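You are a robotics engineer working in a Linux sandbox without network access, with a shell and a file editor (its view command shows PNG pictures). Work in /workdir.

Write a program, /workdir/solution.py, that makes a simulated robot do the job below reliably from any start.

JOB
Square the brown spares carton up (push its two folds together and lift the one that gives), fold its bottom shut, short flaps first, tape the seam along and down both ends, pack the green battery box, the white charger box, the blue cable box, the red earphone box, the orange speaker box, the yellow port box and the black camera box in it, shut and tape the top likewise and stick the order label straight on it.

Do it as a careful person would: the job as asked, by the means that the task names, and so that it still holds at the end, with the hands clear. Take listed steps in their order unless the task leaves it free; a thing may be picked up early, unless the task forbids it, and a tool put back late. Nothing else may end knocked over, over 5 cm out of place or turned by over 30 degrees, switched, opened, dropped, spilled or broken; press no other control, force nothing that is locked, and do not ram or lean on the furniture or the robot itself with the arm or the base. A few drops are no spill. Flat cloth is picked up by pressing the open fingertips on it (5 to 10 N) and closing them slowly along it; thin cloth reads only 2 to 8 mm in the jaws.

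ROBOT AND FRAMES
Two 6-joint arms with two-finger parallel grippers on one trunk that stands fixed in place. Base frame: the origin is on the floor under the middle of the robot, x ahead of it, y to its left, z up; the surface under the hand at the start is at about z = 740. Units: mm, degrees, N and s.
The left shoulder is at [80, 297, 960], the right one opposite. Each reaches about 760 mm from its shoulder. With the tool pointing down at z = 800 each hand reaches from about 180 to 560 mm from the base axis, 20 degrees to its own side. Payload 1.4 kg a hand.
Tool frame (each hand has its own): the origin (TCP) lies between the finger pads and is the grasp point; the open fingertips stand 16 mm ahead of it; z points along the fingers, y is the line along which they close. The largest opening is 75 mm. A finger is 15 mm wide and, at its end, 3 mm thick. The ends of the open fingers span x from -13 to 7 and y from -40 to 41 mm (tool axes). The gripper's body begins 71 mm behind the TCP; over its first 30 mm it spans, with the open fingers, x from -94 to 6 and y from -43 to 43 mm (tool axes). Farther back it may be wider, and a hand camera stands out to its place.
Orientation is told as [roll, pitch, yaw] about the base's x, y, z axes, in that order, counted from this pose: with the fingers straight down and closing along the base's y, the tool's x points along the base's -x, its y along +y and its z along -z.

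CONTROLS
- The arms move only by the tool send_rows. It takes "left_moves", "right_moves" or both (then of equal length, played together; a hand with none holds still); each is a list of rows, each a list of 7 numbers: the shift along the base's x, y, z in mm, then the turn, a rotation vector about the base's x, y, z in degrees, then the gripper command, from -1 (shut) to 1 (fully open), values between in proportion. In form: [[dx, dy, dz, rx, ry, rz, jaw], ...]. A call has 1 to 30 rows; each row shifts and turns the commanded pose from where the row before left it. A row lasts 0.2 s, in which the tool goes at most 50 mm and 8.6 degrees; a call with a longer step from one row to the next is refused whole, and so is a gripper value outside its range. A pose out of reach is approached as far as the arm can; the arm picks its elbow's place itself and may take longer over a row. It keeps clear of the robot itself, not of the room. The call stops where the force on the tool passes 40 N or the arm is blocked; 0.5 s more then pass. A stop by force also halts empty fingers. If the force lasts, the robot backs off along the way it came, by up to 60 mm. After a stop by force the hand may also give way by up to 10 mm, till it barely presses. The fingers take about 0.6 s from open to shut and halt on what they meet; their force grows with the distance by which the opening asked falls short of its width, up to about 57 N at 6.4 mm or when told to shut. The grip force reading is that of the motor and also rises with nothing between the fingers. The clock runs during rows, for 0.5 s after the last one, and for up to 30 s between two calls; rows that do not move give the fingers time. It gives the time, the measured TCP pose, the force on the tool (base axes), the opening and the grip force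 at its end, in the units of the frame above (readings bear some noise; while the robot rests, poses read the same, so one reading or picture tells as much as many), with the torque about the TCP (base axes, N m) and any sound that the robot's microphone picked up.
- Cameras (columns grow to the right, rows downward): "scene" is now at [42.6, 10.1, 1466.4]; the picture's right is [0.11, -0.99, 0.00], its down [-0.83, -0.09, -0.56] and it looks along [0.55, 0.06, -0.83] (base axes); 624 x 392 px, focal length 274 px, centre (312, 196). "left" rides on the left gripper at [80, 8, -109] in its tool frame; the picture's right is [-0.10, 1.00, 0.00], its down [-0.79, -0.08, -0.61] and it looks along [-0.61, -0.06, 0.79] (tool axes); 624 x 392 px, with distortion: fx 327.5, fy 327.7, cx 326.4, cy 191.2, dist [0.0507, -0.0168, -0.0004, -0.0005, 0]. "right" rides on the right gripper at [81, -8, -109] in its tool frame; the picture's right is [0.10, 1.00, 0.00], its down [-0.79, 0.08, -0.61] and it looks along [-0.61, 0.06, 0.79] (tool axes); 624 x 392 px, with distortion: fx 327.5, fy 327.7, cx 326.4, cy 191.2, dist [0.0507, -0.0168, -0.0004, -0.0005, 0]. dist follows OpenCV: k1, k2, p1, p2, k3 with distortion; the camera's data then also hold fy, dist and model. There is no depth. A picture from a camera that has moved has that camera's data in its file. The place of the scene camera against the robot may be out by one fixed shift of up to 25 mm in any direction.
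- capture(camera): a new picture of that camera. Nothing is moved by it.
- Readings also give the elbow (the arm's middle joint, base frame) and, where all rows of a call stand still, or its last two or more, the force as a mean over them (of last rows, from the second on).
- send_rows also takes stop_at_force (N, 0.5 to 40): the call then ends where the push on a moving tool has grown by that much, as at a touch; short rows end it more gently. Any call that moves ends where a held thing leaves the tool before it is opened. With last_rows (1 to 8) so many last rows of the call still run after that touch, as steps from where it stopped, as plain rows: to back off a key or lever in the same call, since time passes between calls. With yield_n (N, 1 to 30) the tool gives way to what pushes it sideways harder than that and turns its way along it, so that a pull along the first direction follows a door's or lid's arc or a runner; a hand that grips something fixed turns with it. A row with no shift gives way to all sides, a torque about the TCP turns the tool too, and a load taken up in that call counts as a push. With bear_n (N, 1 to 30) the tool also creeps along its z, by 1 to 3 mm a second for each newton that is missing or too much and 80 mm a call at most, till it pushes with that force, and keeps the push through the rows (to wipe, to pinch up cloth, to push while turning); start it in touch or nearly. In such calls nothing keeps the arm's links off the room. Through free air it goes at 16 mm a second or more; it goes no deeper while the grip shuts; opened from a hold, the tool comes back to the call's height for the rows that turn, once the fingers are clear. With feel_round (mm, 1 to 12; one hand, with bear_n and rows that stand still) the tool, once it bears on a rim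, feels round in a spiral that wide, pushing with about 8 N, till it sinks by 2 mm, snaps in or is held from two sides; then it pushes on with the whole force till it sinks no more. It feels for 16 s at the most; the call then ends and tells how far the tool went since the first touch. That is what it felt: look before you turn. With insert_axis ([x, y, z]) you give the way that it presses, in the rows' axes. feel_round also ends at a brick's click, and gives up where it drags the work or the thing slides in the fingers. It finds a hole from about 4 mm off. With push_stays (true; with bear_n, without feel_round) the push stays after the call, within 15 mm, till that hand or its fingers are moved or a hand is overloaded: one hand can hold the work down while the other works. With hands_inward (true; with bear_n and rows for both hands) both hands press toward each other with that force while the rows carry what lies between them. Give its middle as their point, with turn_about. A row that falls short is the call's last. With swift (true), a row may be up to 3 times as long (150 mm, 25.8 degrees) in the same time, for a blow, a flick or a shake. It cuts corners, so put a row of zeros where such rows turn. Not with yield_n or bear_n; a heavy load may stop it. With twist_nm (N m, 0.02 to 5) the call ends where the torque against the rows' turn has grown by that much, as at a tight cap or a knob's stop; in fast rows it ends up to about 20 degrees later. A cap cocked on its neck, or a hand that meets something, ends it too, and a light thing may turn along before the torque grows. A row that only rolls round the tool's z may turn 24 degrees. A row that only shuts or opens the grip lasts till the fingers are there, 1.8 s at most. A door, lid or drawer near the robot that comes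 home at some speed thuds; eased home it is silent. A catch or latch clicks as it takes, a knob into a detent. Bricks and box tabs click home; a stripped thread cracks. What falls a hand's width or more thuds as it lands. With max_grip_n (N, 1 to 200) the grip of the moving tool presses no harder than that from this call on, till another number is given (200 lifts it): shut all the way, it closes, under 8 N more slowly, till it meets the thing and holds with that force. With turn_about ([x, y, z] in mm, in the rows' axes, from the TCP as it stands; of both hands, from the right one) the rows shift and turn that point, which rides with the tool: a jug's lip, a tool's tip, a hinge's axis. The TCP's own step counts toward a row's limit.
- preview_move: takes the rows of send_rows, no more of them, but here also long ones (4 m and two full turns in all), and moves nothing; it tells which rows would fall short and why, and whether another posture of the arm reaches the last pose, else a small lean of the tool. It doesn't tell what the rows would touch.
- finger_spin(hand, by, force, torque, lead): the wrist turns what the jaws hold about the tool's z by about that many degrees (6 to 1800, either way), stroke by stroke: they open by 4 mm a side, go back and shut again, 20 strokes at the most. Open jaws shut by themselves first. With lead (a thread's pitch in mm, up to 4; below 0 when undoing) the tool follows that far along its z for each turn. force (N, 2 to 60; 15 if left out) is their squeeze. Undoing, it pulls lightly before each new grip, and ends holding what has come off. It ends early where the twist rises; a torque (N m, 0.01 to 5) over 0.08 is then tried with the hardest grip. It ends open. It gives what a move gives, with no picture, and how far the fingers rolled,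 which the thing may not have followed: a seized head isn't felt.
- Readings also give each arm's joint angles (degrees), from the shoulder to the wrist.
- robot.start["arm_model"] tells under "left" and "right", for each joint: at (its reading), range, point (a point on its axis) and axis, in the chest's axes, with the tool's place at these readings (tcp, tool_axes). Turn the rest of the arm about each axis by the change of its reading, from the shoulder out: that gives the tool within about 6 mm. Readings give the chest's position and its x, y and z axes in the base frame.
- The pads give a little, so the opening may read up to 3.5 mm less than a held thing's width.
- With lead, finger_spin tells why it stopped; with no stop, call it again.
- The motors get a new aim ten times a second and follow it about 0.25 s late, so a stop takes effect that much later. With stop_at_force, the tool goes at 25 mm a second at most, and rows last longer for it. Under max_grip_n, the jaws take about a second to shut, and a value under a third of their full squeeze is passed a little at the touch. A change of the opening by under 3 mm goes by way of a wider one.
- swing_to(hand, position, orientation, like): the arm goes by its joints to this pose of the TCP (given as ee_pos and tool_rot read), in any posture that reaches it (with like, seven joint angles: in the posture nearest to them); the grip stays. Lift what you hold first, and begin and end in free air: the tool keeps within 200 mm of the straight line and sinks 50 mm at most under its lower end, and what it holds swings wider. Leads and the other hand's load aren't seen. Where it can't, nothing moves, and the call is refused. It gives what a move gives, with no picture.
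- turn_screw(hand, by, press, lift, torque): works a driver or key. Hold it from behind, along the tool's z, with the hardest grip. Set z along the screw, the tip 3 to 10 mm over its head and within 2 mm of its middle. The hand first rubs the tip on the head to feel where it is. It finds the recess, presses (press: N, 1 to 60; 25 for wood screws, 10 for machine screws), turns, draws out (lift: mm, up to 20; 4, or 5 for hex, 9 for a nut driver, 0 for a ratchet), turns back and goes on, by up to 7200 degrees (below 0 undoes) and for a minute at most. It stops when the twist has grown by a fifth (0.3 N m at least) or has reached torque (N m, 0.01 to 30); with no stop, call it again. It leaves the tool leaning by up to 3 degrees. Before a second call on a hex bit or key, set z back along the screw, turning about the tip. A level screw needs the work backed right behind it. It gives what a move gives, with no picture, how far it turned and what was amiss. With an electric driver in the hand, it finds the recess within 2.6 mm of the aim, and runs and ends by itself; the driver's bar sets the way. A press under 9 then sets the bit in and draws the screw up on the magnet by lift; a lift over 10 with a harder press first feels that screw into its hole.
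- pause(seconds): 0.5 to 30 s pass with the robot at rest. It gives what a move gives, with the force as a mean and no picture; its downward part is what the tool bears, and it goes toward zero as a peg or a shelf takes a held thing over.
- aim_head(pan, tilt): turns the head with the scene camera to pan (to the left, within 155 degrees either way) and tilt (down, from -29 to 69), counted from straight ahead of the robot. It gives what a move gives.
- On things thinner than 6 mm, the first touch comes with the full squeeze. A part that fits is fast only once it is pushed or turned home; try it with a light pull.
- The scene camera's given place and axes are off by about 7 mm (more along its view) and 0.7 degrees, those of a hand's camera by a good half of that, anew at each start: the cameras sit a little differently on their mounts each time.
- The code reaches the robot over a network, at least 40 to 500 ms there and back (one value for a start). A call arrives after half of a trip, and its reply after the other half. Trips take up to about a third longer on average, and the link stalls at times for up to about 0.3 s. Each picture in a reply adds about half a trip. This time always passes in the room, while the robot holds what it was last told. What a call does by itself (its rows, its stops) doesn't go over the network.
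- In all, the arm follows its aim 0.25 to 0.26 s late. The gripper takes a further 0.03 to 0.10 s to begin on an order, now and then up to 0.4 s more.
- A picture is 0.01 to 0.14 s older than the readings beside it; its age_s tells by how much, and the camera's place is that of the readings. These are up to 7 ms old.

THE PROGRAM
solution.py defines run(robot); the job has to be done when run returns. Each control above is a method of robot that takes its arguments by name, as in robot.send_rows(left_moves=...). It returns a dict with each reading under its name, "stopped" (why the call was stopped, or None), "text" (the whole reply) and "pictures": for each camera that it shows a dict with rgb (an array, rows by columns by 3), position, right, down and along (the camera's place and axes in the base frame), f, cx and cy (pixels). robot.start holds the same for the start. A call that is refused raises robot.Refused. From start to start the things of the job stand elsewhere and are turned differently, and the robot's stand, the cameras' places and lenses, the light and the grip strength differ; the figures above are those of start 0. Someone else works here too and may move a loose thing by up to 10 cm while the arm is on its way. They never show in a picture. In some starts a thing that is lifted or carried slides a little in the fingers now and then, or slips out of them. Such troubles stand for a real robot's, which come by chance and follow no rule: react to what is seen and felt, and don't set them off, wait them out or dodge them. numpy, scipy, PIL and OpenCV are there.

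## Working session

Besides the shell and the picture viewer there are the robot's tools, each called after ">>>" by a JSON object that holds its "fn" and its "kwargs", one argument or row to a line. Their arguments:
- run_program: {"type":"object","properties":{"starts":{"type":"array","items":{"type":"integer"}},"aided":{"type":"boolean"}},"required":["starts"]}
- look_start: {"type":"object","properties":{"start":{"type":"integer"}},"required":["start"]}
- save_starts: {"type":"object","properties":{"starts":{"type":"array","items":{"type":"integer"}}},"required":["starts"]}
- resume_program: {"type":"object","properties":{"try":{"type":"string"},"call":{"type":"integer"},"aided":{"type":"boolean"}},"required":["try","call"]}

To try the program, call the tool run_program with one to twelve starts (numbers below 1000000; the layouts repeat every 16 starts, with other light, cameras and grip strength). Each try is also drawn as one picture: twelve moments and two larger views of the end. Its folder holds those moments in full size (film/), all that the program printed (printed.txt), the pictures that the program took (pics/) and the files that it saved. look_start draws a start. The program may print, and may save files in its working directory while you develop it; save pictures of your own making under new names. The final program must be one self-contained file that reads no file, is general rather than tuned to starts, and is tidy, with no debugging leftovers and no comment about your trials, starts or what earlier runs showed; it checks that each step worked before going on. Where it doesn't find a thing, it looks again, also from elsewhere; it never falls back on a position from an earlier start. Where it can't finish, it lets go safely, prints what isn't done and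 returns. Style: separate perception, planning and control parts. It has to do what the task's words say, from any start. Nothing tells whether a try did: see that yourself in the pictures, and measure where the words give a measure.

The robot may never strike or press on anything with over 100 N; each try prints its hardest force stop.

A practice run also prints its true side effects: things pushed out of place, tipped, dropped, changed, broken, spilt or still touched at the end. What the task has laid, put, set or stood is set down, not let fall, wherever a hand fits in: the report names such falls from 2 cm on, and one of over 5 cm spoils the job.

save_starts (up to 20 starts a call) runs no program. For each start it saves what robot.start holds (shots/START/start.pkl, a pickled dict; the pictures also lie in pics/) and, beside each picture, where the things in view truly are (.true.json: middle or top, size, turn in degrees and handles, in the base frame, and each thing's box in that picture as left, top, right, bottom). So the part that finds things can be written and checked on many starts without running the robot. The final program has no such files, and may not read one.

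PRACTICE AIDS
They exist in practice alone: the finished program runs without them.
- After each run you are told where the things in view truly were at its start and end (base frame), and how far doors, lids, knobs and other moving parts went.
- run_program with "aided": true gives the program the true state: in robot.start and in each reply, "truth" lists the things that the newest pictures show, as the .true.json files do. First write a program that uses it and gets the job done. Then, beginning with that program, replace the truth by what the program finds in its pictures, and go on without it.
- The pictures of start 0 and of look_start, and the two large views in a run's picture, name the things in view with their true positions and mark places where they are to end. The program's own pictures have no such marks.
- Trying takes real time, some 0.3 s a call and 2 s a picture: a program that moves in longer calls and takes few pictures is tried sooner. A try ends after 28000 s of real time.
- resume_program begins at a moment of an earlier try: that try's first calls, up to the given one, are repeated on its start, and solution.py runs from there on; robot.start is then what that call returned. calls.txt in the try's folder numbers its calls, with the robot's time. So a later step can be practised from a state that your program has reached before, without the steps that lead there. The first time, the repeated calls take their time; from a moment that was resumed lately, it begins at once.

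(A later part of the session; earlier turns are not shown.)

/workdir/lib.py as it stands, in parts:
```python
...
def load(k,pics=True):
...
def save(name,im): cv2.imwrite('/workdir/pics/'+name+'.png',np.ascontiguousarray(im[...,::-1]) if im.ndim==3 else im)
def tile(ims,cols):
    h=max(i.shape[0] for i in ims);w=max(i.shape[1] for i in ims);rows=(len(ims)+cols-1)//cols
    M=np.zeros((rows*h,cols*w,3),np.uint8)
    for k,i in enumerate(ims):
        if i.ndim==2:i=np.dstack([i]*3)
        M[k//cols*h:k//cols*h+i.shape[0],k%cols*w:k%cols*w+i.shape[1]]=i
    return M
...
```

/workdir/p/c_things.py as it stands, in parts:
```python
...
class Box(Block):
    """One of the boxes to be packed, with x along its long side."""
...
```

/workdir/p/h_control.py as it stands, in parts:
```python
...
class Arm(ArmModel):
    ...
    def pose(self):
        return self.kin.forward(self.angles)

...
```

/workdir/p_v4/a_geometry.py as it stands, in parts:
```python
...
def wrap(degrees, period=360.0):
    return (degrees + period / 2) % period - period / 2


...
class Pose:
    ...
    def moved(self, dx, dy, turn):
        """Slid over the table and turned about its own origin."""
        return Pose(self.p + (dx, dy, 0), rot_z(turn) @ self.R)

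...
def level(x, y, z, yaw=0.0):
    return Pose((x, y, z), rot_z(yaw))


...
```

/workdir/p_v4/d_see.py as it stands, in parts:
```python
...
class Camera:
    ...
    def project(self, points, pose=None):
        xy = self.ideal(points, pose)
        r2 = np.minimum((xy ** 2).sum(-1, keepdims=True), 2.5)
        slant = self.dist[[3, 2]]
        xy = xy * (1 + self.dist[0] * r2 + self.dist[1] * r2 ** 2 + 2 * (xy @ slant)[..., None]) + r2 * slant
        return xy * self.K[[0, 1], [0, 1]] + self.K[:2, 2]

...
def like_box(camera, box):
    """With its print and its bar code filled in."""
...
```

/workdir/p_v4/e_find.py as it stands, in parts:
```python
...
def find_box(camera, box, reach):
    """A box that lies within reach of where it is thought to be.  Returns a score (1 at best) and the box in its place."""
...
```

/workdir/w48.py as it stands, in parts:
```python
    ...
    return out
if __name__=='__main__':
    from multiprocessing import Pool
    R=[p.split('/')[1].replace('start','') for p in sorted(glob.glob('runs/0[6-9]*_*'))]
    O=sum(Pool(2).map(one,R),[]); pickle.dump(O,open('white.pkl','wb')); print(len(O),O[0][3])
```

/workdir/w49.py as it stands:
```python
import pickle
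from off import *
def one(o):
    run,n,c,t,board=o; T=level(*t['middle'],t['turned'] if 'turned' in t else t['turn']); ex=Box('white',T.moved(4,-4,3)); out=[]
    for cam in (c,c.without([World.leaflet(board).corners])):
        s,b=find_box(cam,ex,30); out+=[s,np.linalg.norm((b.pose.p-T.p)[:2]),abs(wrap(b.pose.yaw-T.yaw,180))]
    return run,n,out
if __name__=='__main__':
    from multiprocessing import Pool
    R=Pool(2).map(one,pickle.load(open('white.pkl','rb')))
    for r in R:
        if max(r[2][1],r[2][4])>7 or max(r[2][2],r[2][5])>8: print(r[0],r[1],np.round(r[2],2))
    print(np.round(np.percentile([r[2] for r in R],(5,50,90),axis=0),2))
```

```bash
cd /workdir && grep -n "SIZES =" -A2 p/c_things.py; sed -i "s/T=level(\*t\['middle'\],t\['turned'\] if 'turned' in t else t\['turn'\])/T=level(*t['centre'],t['yaw'])/" w49.py; export OMP_NUM_THREADS=1; timeout 100 python3 w49.py | tail -40
```

```text
102:    SIZES = {"green": (72, 54, 18), "white": (62, 46, 34), "blue": (76, 40, 24), "red": (58, 52, 28),
103-             "orange": (56, 44, 26), "yellow": (52, 42, 20), "black": (48, 38, 22)}
104-
074_96 330 [ 0.8  4.2 89.5  0.8  4.2 89.5]
074_96 332 [ 0.9  3.9 89.1  0.9  3.9 89.1]
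074_98 328 [ 0.9  2.6 90.   0.9  2.6 90. ]
074_99 36 [ 0.8  3.1 88.8  0.8  3.1 88.8]
074_99 49 [ 0.8  0.2 89.7  0.8  0.2 89.7]
074_99 415 [ 0.7  0.4 89.8  0.7  0.4 89.8]
074_99 417 [ 0.9  0.5 89.3  0.9  0.5 89.3]
074_99 441 [ 0.8  0.9 89.3  0.8  0.9 89.3]
079_103 36 [ 0.8  2.3 89.7  0.8  2.3 89.7]
079_103 49 [ 0.9  2.1 89.8  0.9  2.1 89.8]
079_103 339 [ 0.9  2.1 89.9  0.9  2.1 89.9]
079_105 33 [ 0.9  3.3 89.6  0.9  3.3 89.6]
079_105 46 [ 0.8  3.8 89.8  0.8  3.8 89.8]
079_105 318 [ 0.8  2.2 89.7  0.8  2.2 89.7]
079_106 346 [ 0.5 19.7 76.9  0.5 19.7 76.9]
079_106 359 [ 0.9  2.1 89.7  0.9  2.1 89.7]
079_106 361 [ 0.9  1.  89.5  0.9  1.  89.5]
079_107 344 [ 0.9  2.8 89.6  0.9  2.8 89.6]
079_108 36 [ 0.9  5.1 89.8  0.9  5.1 89.8]
079_108 49 [ 0.8  2.1 89.5  0.8  2.1 89.5]
079_108 315 [ 0.9  1.7 89.6  0.9  1.7 89.6]
079_109 51 [ 0.8  1.  89.8  0.8  1.  89.8]
079_109 72 [ 0.9  0.4 89.6  0.9  0.4 89.6]
079_109 85 [ 0.9  2.  89.4  0.9  2.  89.4]
079_109 370 [ 0.9  0.7 89.5  0.9  0.7 89.5]
079_113 324 [ 0.6  9.6 71.5  0.5 11.  70.4]
079_113 326 [ 0.6 12.1 80.1  0.3 11.4 80.4]
079_113 328 [ 0.6 16.  46.9  0.6 14.8 48.3]
079_116 352 [ 0.8  0.5 89.5  0.8  0.5 89.5]
079_116 365 [ 0.8  2.4 89.2  0.8  2.4 89.2]
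079_116 367 [ 0.9  1.2 89.8  0.9  1.2 89.8]
079_116 380 [ 0.9  0.3 89.5  0.9  0.3 89.5]
079_116 382 [ 0.9  1.8 89.3  0.9  1.8 89.3]
079_117 302 [ 0.9  0.4 89.4  0.9  0.4 89.4]
079_84 305 [ 0.8  1.2 89.5  0.8  1.2 89.5]
079_84 318 [ 0.8  1.4 89.3  0.8  1.4 89.3]
079_84 320 [ 0.9  2.2 90.   0.9  2.2 90. ]
[[ 0.6  0.5 74.5  0.6  0.5 74. ]
 [ 0.9  2.6 89.6  0.9  2.6 89.6]
 [ 0.9 10.6 89.9  0.9 10.9 89.9]]
```

```bash
cd /workdir && cat > w49.py <<'E'
import pickle,sys
from off import *
from lib import save,tile
def one(o):
    run,n,c,t,board=o; T=level(*t['centre'],t['yaw']+90); ex=Box('white',T.moved(4,-4,3))
    s,b=find_box(c,ex,30); out=[s,np.linalg.norm((b.pose.p-T.p)[:2]),abs(wrap(b.pose.yaw-T.yaw,180))]
    px=c.project(Box('white',T).corners); ok=t['tilt']<5 and 0<px.mean(0)[0]<624 and 0<px.mean(0)[1]<392
    im=c.rgb.copy(); L=np.uint8(255*like_box(c,ex)*c.free); L=np.dstack([L,L,np.maximum(L,np.uint8(120*(1-c.free)))])
    for I in (im,L): cv2.polylines(I,[cv2.convexHull(np.int32(c.project(b.corners)))],True,(255,0,0))
    x,y=np.int32(np.clip(px.mean(0),90,(534,302))); im=np.ascontiguousarray(np.hstack([I[y-90:y+90,x-90:x+90] for I in (im,L)]))
    cv2.putText(im,'%s #%d %.2f %d %d'%(run,n,*out),(2,172),0,.45,(255,255,0),1)
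    return run,n,out,ok,im
if __name__=='__main__':
    from multiprocessing import Pool
    R=[r for r in Pool(2).map(one,pickle.load(open('white.pkl','rb'))) if r[3]]
    B=[r for r in R if r[2][1]>6.5 or r[2][2]>5 or r[2][0]<.55]; print(len(R),len(B),np.round(np.percentile([r[2] for r in R],(5,50,90),axis=0),2))
    save('o',tile([r[4] for r in B[:20]],4))
E
export OMP_NUM_THREADS=1; timeout 100 python3 w49.py
```

```text
132 30 [[ 0.6  0.5  0. ]
 [ 0.9  2.6  0.4]
 [ 0.9 10.6  1.1]]
```

View /workdir/pics/o.png

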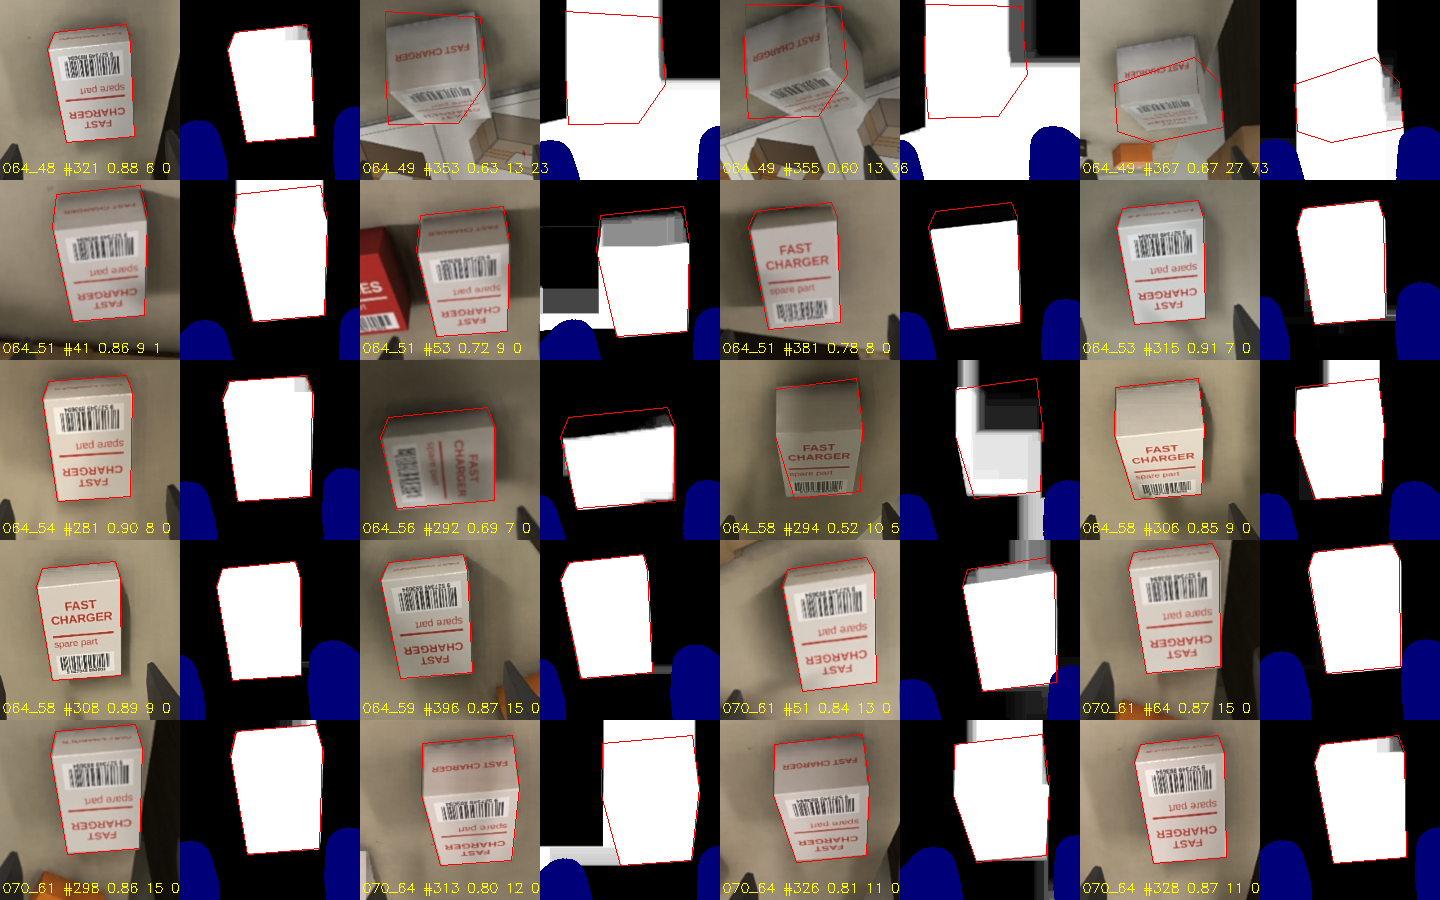

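```bash
cd /workdir && wc -l p/*.py && cat ed.py && cat p/b_robot.py
```

```text
   180 p/a_geometry.py
   197 p/b_robot.py
   199 p/c_things.py
   276 p/d_see.py
   258 p/e_find.py
   225 p/f_moves.py
   503 p/g_plan.py
   200 p/h_control.py
   823 p/i_job.py
  2861 total
def sub(f,a,b,n=1):
    f=[g for g in __import__('glob').glob('/workdir/p/'+f+'_*.py')][0] if len(f)==1 else f
    s=open(f).read(); assert s.count(a)==n,(f,a[:60],s.count(a)); open(f,'w').write(s.replace(a,b))
def cut(f,a,b,new):
    """replace from the start of a up to (not including) b"""
    f=[g for g in __import__('glob').glob('/workdir/p/'+f+'_*.py')][0] if len(f)==1 else f
    s=open(f).read(); assert s.count(a)==1,(f,a[:60],s.count(a)); i=s.index(a); j=s.index(b,i+len(a)) if b else len(s); open(f,'w').write(s[:i]+new+s[j:])
# ======================================================================================================
# Models of the robot
# ======================================================================================================

TIP = vec(-3, 0, 16)
EYE = vec(80, 0, -109)
FINGER_BALLS = 56
OPEN = 75.0
# The corners of the gripper and its camera have to keep further from the robot's body than from other things.
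GUARD = np.array([(x, y, -80, 22) for x in (-88, 0) for y in (-43, 43)] + [(80, 0, -118, 36)], float)
POST = span(Pose(), (-100, -28), (-37, 37), (860, 1500))
LASH = vec(0.14, 0.02, 0.02, 0.05, 0.2, 0.1)


def finger_corners(jaw, side):
    inner = side * jaw / 2
    outer, root = inner + side * 3, inner + side * 25
    return np.array([(5, inner, 16), (5, outer, 16), (-11, inner, 16), (-11, outer, 16), (7, root, -50),
                     (-30, root, -50), (7, root, -70), (-50, root, -70), (-90, inner, -70), (7, inner, -70)], float)


@lru_cache(maxsize=None)
def hand_balls(jaw):
    """Balls that outline a hand with its camera, in its tool frame.  The first FINGER_BALLS outline the fingers."""
    fingers = []
    body = [((-44, 0, -110, 29), (-44, 0, -166, 31), 3), ((20, 0, -95, 8), (80, 0, -118, 20), 4),
            ((-84, -18, -100, 13), (-84, 18, -100, 13), 3)]
    for side in (-1, 1):
        c = np.c_[finger_corners(jaw, side), np.zeros(10)]
        fingers += [(c[1], c[4], 8), (c[3], c[5], 8), (c[2], c[8], 12)]
        body += [((-91, side * 34, -80, 10), (1, side * 34, -80, 10), 7), (c[6], c[7], 5)]
    return np.vstack([np.linspace(*row) for row in fingers + body])


def slack(q, lead):
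    """How far the links lag behind their motors, by play and by weight; lead tells which way each joint last moved."""
    pitch = q[1] + q[2] + q[3] - 180
    return LASH * lead + vec(0, 0, 0, 0.5 * sin(pitch), 0.2 * cos(pitch) * sin(q[4] - 90), 0)


class Errors:
    """How an arm and its camera truly lie against what the readings tell.

    The values are the joints' offsets (6), a shift of the whole arm (3) and the camera's slip on its mount (6).
    """

    SPREAD = vec(0.7, 0.4, 0.4, 2.5, 2.5, 2.5, 2.5, 2.5, 1, 4, 4, 5, 0.3, 0.3, 0.3)

    def __init__(self, values=np.zeros(15)):
        self.offset, self.shift = values[:6], values[6:9]
        self.slip = Pose(values[9:12], from_rotvec(values[12:]))


class Kinematics:
    """The six joints of one arm, with their angles as the motors count them."""

    LOW = vec(-148, -88, 2, -88, 2, -118)
    HIGH = vec(173, 118, 175, 88, 178, 118)
    UPPER, FORE, FORE_BEND, WRIST = 264.0, math.hypot(245, 60), atan2(60, 245), 74.0
    TCP = vec(44.0, 0.0, 166.3)
    ALONG_LINKS = np.vstack([np.linspace((1, 0, 0, 0), (0, 1, 0, 0), 7), np.linspace((0, 0, 1, 0), (0, 0, 0, 1), 3)])

    def __init__(self, hand, errors=Errors()):
        self.side, self.offset = SIDE[hand], errors.offset
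        self.base = vec(60.0, 300.0 * self.side, 960.0) + errors.shift

    def chain(self, q):
        """A point on each joint's axis, these axes, and the tool pose."""
        q = q + self.offset
        turn = rot_z(-self.side * q[0])
        shoulder = self.base + turn[:, 0] * 20
        elbow = shoulder + turn @ rot_y(q[1])[:, 2] * self.UPPER
        wrist = elbow + turn @ rot_y(q[1] + q[2] - self.FORE_BEND)[:, 2] * self.FORE
        pitched = turn @ rot_y(q[1] + q[2] + q[3] - 180)
        knuckle = wrist - pitched[:, 2] * self.WRIST
        R = pitched @ rot_x(self.side * (q[4] - 90)) @ rot_z(self.side * q[5]) @ TOOL_DOWN
        points = [self.base, shoulder, elbow, wrist, knuckle, knuckle]
        axes = [-self.side * UP, *[turn[:, 1]] * 3, self.side * pitched[:, 0], -self.side * R[:, 2]]
        return np.array(points), np.array(axes), Pose(knuckle + R @ self.TCP, R)

    def forward(self, q):
        return self.chain(q)[2]

    def inverse(self, pose):
        """The joint angles for a tool pose.  For one that is a little too far, the arm is stretched; beyond that, None."""
        knuckle = pose.p - pose.R @ self.TCP - self.base
        heading = atan2(knuckle[1], knuckle[0])
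        M = rot_z(-heading) @ pose.R @ TOOL_DOWN
        pitch = atan2(M[0, 2], M[2, 2])
        swing = atan2(-M[1, 2], math.hypot(M[0, 2], M[2, 2]))
        out = math.hypot(knuckle[0], knuckle[1]) - 20 + self.WRIST * sin(pitch)
        up = knuckle[2] + self.WRIST * cos(pitch)
        bend = (out ** 2 + up ** 2 - self.UPPER ** 2 - self.FORE ** 2) / (2 * self.UPPER * self.FORE)
        if not -1 < bend < 1.09:
            return None
        bend = math.degrees(math.acos(min(bend, cos(6))))
        shoulder = atan2(out, up) - atan2(self.FORE * sin(bend), self.UPPER + self.FORE * cos(bend))
        elbow = bend + self.FORE_BEND
        return vec(-self.side * heading, shoulder, elbow, wrap(pitch + 180 - shoulder - elbow),
                   90 + self.side * swing, self.side * atan2(M[1, 0], M[1, 1])) - self.offset

    def margin(self, q):
        """How many degrees the joints have left, or how many mm the arm's reach."""
        if q is None:
            return -90.0
        return min((q - self.LOW).min(), (self.HIGH - q).min(), (self.UPPER + self.FORE) * (1 - cos((q[2] - self.FORE_BEND) / 2)) - 1)

    def balls(self, q, jaw):
        """Balls that outline the hand, the forearm and the wrist."""
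        points, axes, tool = self.chain(q)
        elbow, wrist, knuckle = points[2:5]
        ends = np.array([(*elbow, 52), (*wrist, 40), (*wrist, 30), (*(knuckle + 68 * self.side * axes[4]), 31)])
        return np.vstack([carried(tool, hand_balls(round(jaw))), self.ALONG_LINKS @ ends])

    def off_post(self, q):
        """How many mm a commanded posture has left before the robot bars its way, for the sake of its post."""
        return Solids([POST]).clearance(self.balls(q, 0)) - 17

    def parts(self, q, jaw):
        """Convex bodies that take in all of the arm that may hide something from a camera."""
        points, axes, tool = self.chain(q)
        shoulder, elbow, wrist, knuckle = points[1:5]
        links = ((shoulder, elbow, 45), (elbow, wrist, 45), (wrist, knuckle + 60 * self.side * axes[4], 32))
        hand = (((-100, 12), (-46, 46), (-112, -70)), ((-76, -12), (-32, 32), (-198, -90)), ((0, 108), (-32, 32), (-145, -85)))
        return ([tool(finger_corners(jaw + 4, side) * (1.1, 1, 1) - (0, 2 * side, 0)) for side in (-1, 1)]
                + [span(tool, *ranges).corners for ranges in hand] + [np.vstack([a + CUBE * r, b + CUBE * r]) for a, b, r in links])


class Load:
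    """What a hand holds, in its tool frame."""

    def __init__(self, weight=0.0, centre=TIP, blocks=()):
        self.weight, self.centre, self.blocks = weight, centre, blocks
        self.balls = np.vstack([np.zeros((0, 4))] + [block.balls for block in blocks])


class Aim:
    """Where a hand is to be, how far open, and with what force it is to push at which point of its tool frame."""

    def __init__(self, pose, jaw=0.0, push=(0, 0, 0), at=TIP):
        self.pose, self.jaw, self.push, self.at = pose, jaw, np.array(push, float), at

    def toward(self, other, share):
        blend = [a + share * (b - a) for a, b in ((self.jaw, other.jaw), (self.push, other.push), (self.at, other.at))]
        return Aim(self.pose.toward(other.pose, share), *blend)

    def shifted(self, by):
        return Aim(self.pose.shifted(by), self.jaw, at=self.at)

    def opened(self, jaw):
        return Aim(self.pose, jaw, self.push, self.at)

    def pushing(self, push):
        return Aim(self.pose, self.jaw, push, self.at)


def touch(point, R, push=(0, 0, 0), jaw=0.0, finger=0):
    """The aim with axes R that has the middle between the fingertips, or one of them (-1 or 1), at a point."""
    at = TIP + (0, finger * jaw / 2, 0)
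    return Aim(Pose(point - R @ at, R), jaw, push, at)


class ArmModel:
    """An arm as it truly is, with its soft joints and what it holds."""

    STIFFNESS = vec(80, 80, 80, 10, 10, 10)
    FLEX = vec(0, 0, 0, 1, 1, 1)

    def __init__(self, hand):
        self.hand, self.errors, self.load = hand, Errors(), Load()
        self.kin = self.nominal = Kinematics(hand)

    def levers(self, q, at):
        """The torque (N m) on each joint for a newton along each axis at a point of the tool."""
        points, axes, tool = self.kin.chain(q)
        return np.cross(axes, tool(at) - points) / 1000

    def burden(self, q):
        return self.levers(q, self.load.centre) @ UP * self.load.weight

    def give(self, q, aim):
        """By how many degrees the joints give way to an aim's push and the load."""
        if not self.load.weight and not aim.push.any():
            return np.zeros(6)
        torque = self.levers(q, aim.at) @ aim.push + self.burden(q)
        return np.degrees(torque / self.STIFFNESS) + self.FLEX * torque

    def balls(self, q, jaw):
        return np.vstack([self.kin.balls(q, jaw), carried(self.kin.forward(q), self.load.balls)])

    def outline(self, aim, load=Load()):
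        """The balls of the arm and a load at an aim; for one out of reach, those of the hand alone."""
        q = self.kin.inverse(aim.pose)
        arm = carried(aim.pose, hand_balls(round(aim.jaw))) if q is None else self.kin.balls(q, aim.jaw)
        return np.vstack([arm, carried(aim.pose, load.balls)])
```

```bash
cd /workdir && cat p/h_control.py
```

```text
# ======================================================================================================
# Control
# ======================================================================================================

class Arm(ArmModel):
    """Turns aims into commands that allow for the arm's errors, its friction and its softness."""

    FRICTION = vec(0.42, 1.12, 1.0, 1.0, 1.1, 0.97)
    DROOP = vec(0, 0.18, 0.1, 0, 0, 0)

    def __init__(self, hand, start):
        super().__init__(hand)
        self.read(start)
        self.mount = self.read_pose.inv() @ Camera(start["pictures"][hand]).pose
        self.restart(self.width)

    def read(self, readings):
        self.joints = np.delete(np.array(readings[self.hand + "_joint angles"], float), 2)
        self.read_pose = Pose(readings[self.hand + "_ee_pos"], from_rpy(*readings[self.hand + "_tool_rot"]))
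        self.width = readings[self.hand + "_gripper_width"]

    def restart(self, jaw):
        """Go on from the measured pose, as the robot does after a stop."""
        self.command, self.sent, self.wanted = self.read_pose, self.joints, self.joints
        self.lead, self.lag = np.zeros(6), np.zeros(6)
        self.aim = Aim(self.kin.forward(self.wanted), jaw)

    def correct(self, errors):
        self.errors, self.kin = errors, Kinematics(self.hand, errors)
        self.aim = Aim(self.kin.forward(self.wanted), self.aim.jaw)

    def trim(self):
        """Up to the next journey, make up for what more friction than usual holds the joints back by.  The hand must be free."""
        self.lag = np.clip(self.lag + 0.9 * (self.wanted - self.angles), -1, 1)

    @property
    def torque(self):
        """What the joints exert beyond the arm's own weight and friction."""
        return np.radians(self.sent - self.joints - self.lead * self.FRICTION - self.lag + self.DROOP) * self.STIFFNESS

    @property
    def angles(self):
        return self.joints - slack(self.joints, self.lead) - self.FLEX * self.torque

    @property
    def pose(self):
        return self.kin.forward(self.angles)

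    @property
    def point(self):
        """Where the working point is."""
        return self.pose(self.aim.at)

    @property
    def miss(self):
        """From where the working point should be to where it is."""
        return self.point - self.aim.pose(self.aim.at)

    @property
    def strain(self):
        """How far the command lies beyond the aim."""
        return self.command.gap(self.aim.pose)[0]

    def push(self):
        """The force that the hand exerts at its working point."""
        trust = 1 / (np.radians(self.FRICTION) * self.STIFFNESS)
        levers = self.levers(self.angles, self.aim.at)
        return np.linalg.lstsq(levers * trust[:, None], (self.torque - self.burden(self.angles)) * trust, rcond=None)[0]

    def lacking(self, direction):
        """The further force along a direction that would bring the working point to its aim."""
        levers = self.levers(self.angles, self.aim.at) @ direction
        return -self.miss @ direction / np.sum(1000 * levers ** 2 / self.STIFFNESS)

    def step_to(self, aim):
        """The shift and the turn of the command that lead on to an aim."""
        q = self.kin.inverse(aim.pose)
        if self.kin.margin(q) < -6:
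            raise Failed(f"the {self.hand} hand cannot reach {aim.pose.p.round()}")
        self.lead = np.clip(self.lead + (q - self.wanted) / 0.25, -1, 1)
        self.wanted, self.aim = q, aim
        q = q + slack(q, self.lead) + self.lead * self.FRICTION + self.lag - self.DROOP + self.give(q, aim)
        self.sent = np.clip(q, self.kin.LOW + vec(1, 1, 17, 0.5, 1, 1), self.kin.HIGH - 0.5)
        before, self.command = self.command, self.nominal.forward(self.sent).shifted((max(0, -self.nominal.off_post(self.sent)), 0, 0))
        return np.r_[self.command.p - before.p, to_rotvec(self.command.R @ before.R.T)]


class Rig:
    """Both arms."""

    ROW_TIME, ROWS, SETTLING, ROW_SHIFT, ROW_TURN = 0.2, 30, 2, 49.0, 8.4

    def __init__(self, robot):
        self.robot, self.heard = robot, ""
        self.arms = {hand: Arm(hand, robot.start) for hand in HANDS}
        self.adrift = set()

    def call(self, control, **arguments):
        try:
            return getattr(self.robot, control)(**arguments)
        except self.robot.Refused as refusal:
            raise Failed(f"the robot has refused a call: {refusal}") from None

    def take(self, reply):
        self.heard += str(reply.get("heard", ""))
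        for arm in self.arms.values():
            arm.read(reply)
        return reply

    def play(self, tracks, **options):
        """Play one aim a row for each hand in tracks."""
        for hand, track in tracks.items():
            kin = self.arms[hand].kin
            if min(kin.margin(kin.inverse(aim.pose)) for aim in track) < -6:
                raise Failed(f"a move of the {hand} hand leads out of its reach")
        rows, strains = {hand: [] for hand in tracks}, []
        for aims in zip(*tracks.values()):
            steps = [self.arms[hand].step_to(aim) for hand, aim in zip(tracks, aims)]
            parts = 1 + int(max(max(np.linalg.norm(s[:3]) / self.ROW_SHIFT, np.linalg.norm(s[3:]) / self.ROW_TURN) for s in steps))
            for hand, aim, step in zip(tracks, aims, steps):
                rows[hand] += [[*map(float, step / parts), float(np.clip(2 * aim.jaw / OPEN - 1, -1, 1))]] * parts
            strains += [max(self.arms[hand].strain for hand in tracks)] * parts
        ends = self.call_ends(strains)
        for first, last in zip([0] + ends, ends):
            settling = self.SETTLING if last < len(strains) else 0
            self.send({hand: rows[hand][first:last] + [[0.0] * 6 + rows[hand][last - 1][6:]] * settling for hand in rows}, options)

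    def call_ends(self, strains):
        """After which rows the calls of a long move end: where no arm sags much, or the robot takes it to be blocked."""
        ends, count = [0], len(strains)
        while count - ends[-1] > self.ROWS:
            last = ends[-1] + self.ROWS - self.SETTLING
            ends.append(min(range(last, max(min(count - self.ROWS, last - 8), ends[-1] + 1) - 1, -1), key=lambda end: max(strains[end - 1], 25)))
        return ends[1:] + [count]

    def send(self, rows, options):
        reply = self.take(self.call("send_rows", **{hand + "_moves": rows[hand] for hand in rows}, **options))
        halted = [hand for hand in HANDS if reply["stopped"] or f"{hand} hand out of reach" in reply["text"]]
        for hand in halted:
            arm = self.arms[hand]
            arm.restart((rows[hand][-1][6] + 1) * OPEN / 2 if hand in rows else arm.aim.jaw)
            self.adrift.add(hand)
            if f"({hand} hand): the held thing left" in reply["text"]:
                arm.load = Load()
        if halted:
            raise Failed(reply["stopped"] or f"the {halted[0]} hand fell short of its way")

    def move(self, speed=120.0, turn=36.0, rest=0, grip=None, **ways):
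        """Lead hands through their aims on straight lines, in step with each other, and rest for some rows."""
        ways = {hand: [way] if isinstance(way, Aim) else list(way) for hand, way in ways.items()}
        tracks = {hand: [self.arms[hand].aim] for hand in ways}
        for index in range(max(map(len, ways.values()))):
            legs = {hand: (tracks[hand][-1], way[min(index, len(way) - 1)]) for hand, way in ways.items()}
            gaps = [a.pose.gap(b.pose) for a, b in legs.values()]
            count = 1 + int(max(max(far / speed, angle / turn) for far, angle in gaps) / self.ROW_TIME)
            for hand, (a, b) in legs.items():
                tracks[hand] += [a.toward(b, (k + 1) / count) for k in range(count)]
        self.play({hand: track[1:] + track[-1:] * rest for hand, track in tracks.items()}, **({"max_grip_n": grip} if grip else {}))

    def follow(self, paths, jaws, rest=1):
        """Lead hands along paths of postures, easing in and out."""
        length = max(len(path) for path in paths.values()) - 1
        count = math.ceil(length / 2) + 2
        pace = np.minimum(np.minimum(np.arange(count) + 1.5, np.arange(count)[::-1] + 0.8), 3)
        tracks = {}
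        for hand, path in paths.items():
            self.arms[hand].lag = np.zeros(6)
            places = np.cumsum(pace) / pace.sum() * (len(path) - 1)
            postures = np.column_stack([np.interp(places, np.arange(len(path)), joint) for joint in path.T])
            tracks[hand] = [Aim(self.arms[hand].kin.forward(q), jaws[hand]) for q in postures]
        self.play({hand: track + track[-1:] * rest for hand, track in tracks.items()})

    def jaws(self, hand, opening, grip=None):
        """Open or shut a hand where it is.  Returns the opening that it comes to."""
        self.move(rest=3, grip=grip, **{hand: self.arms[hand].aim.opened(opening)})
        return self.arms[hand].width

    def listen(self):
        """What has been heard since the last time."""
        heard, self.heard = self.heard, ""
        return heard

    def pause(self, seconds):
        self.take(self.call("pause", seconds=seconds))

    def anchor(self, hand):
        """Make the robot's commanded pose the same as the one reckoned here.  The hand must be in free air."""
        arm = self.arms[hand]
        orientation = Rotation.from_matrix(arm.command.R @ TOOL_DOWN).as_euler("xyz", degrees=True)
        self.take(self.call("swing_to", hand=hand, position=arm.command.p.tolist(), orientation=orientation.tolist(),
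                            like=np.insert(arm.sent, 2, 0).tolist()))
        self.adrift.discard(hand)

    def aim_head(self, pan, tilt):
        self.take(self.call("aim_head", pan=pan, tilt=tilt))

    def picture(self, camera):
        return self.call("capture", camera=camera)["pictures"][camera]
```

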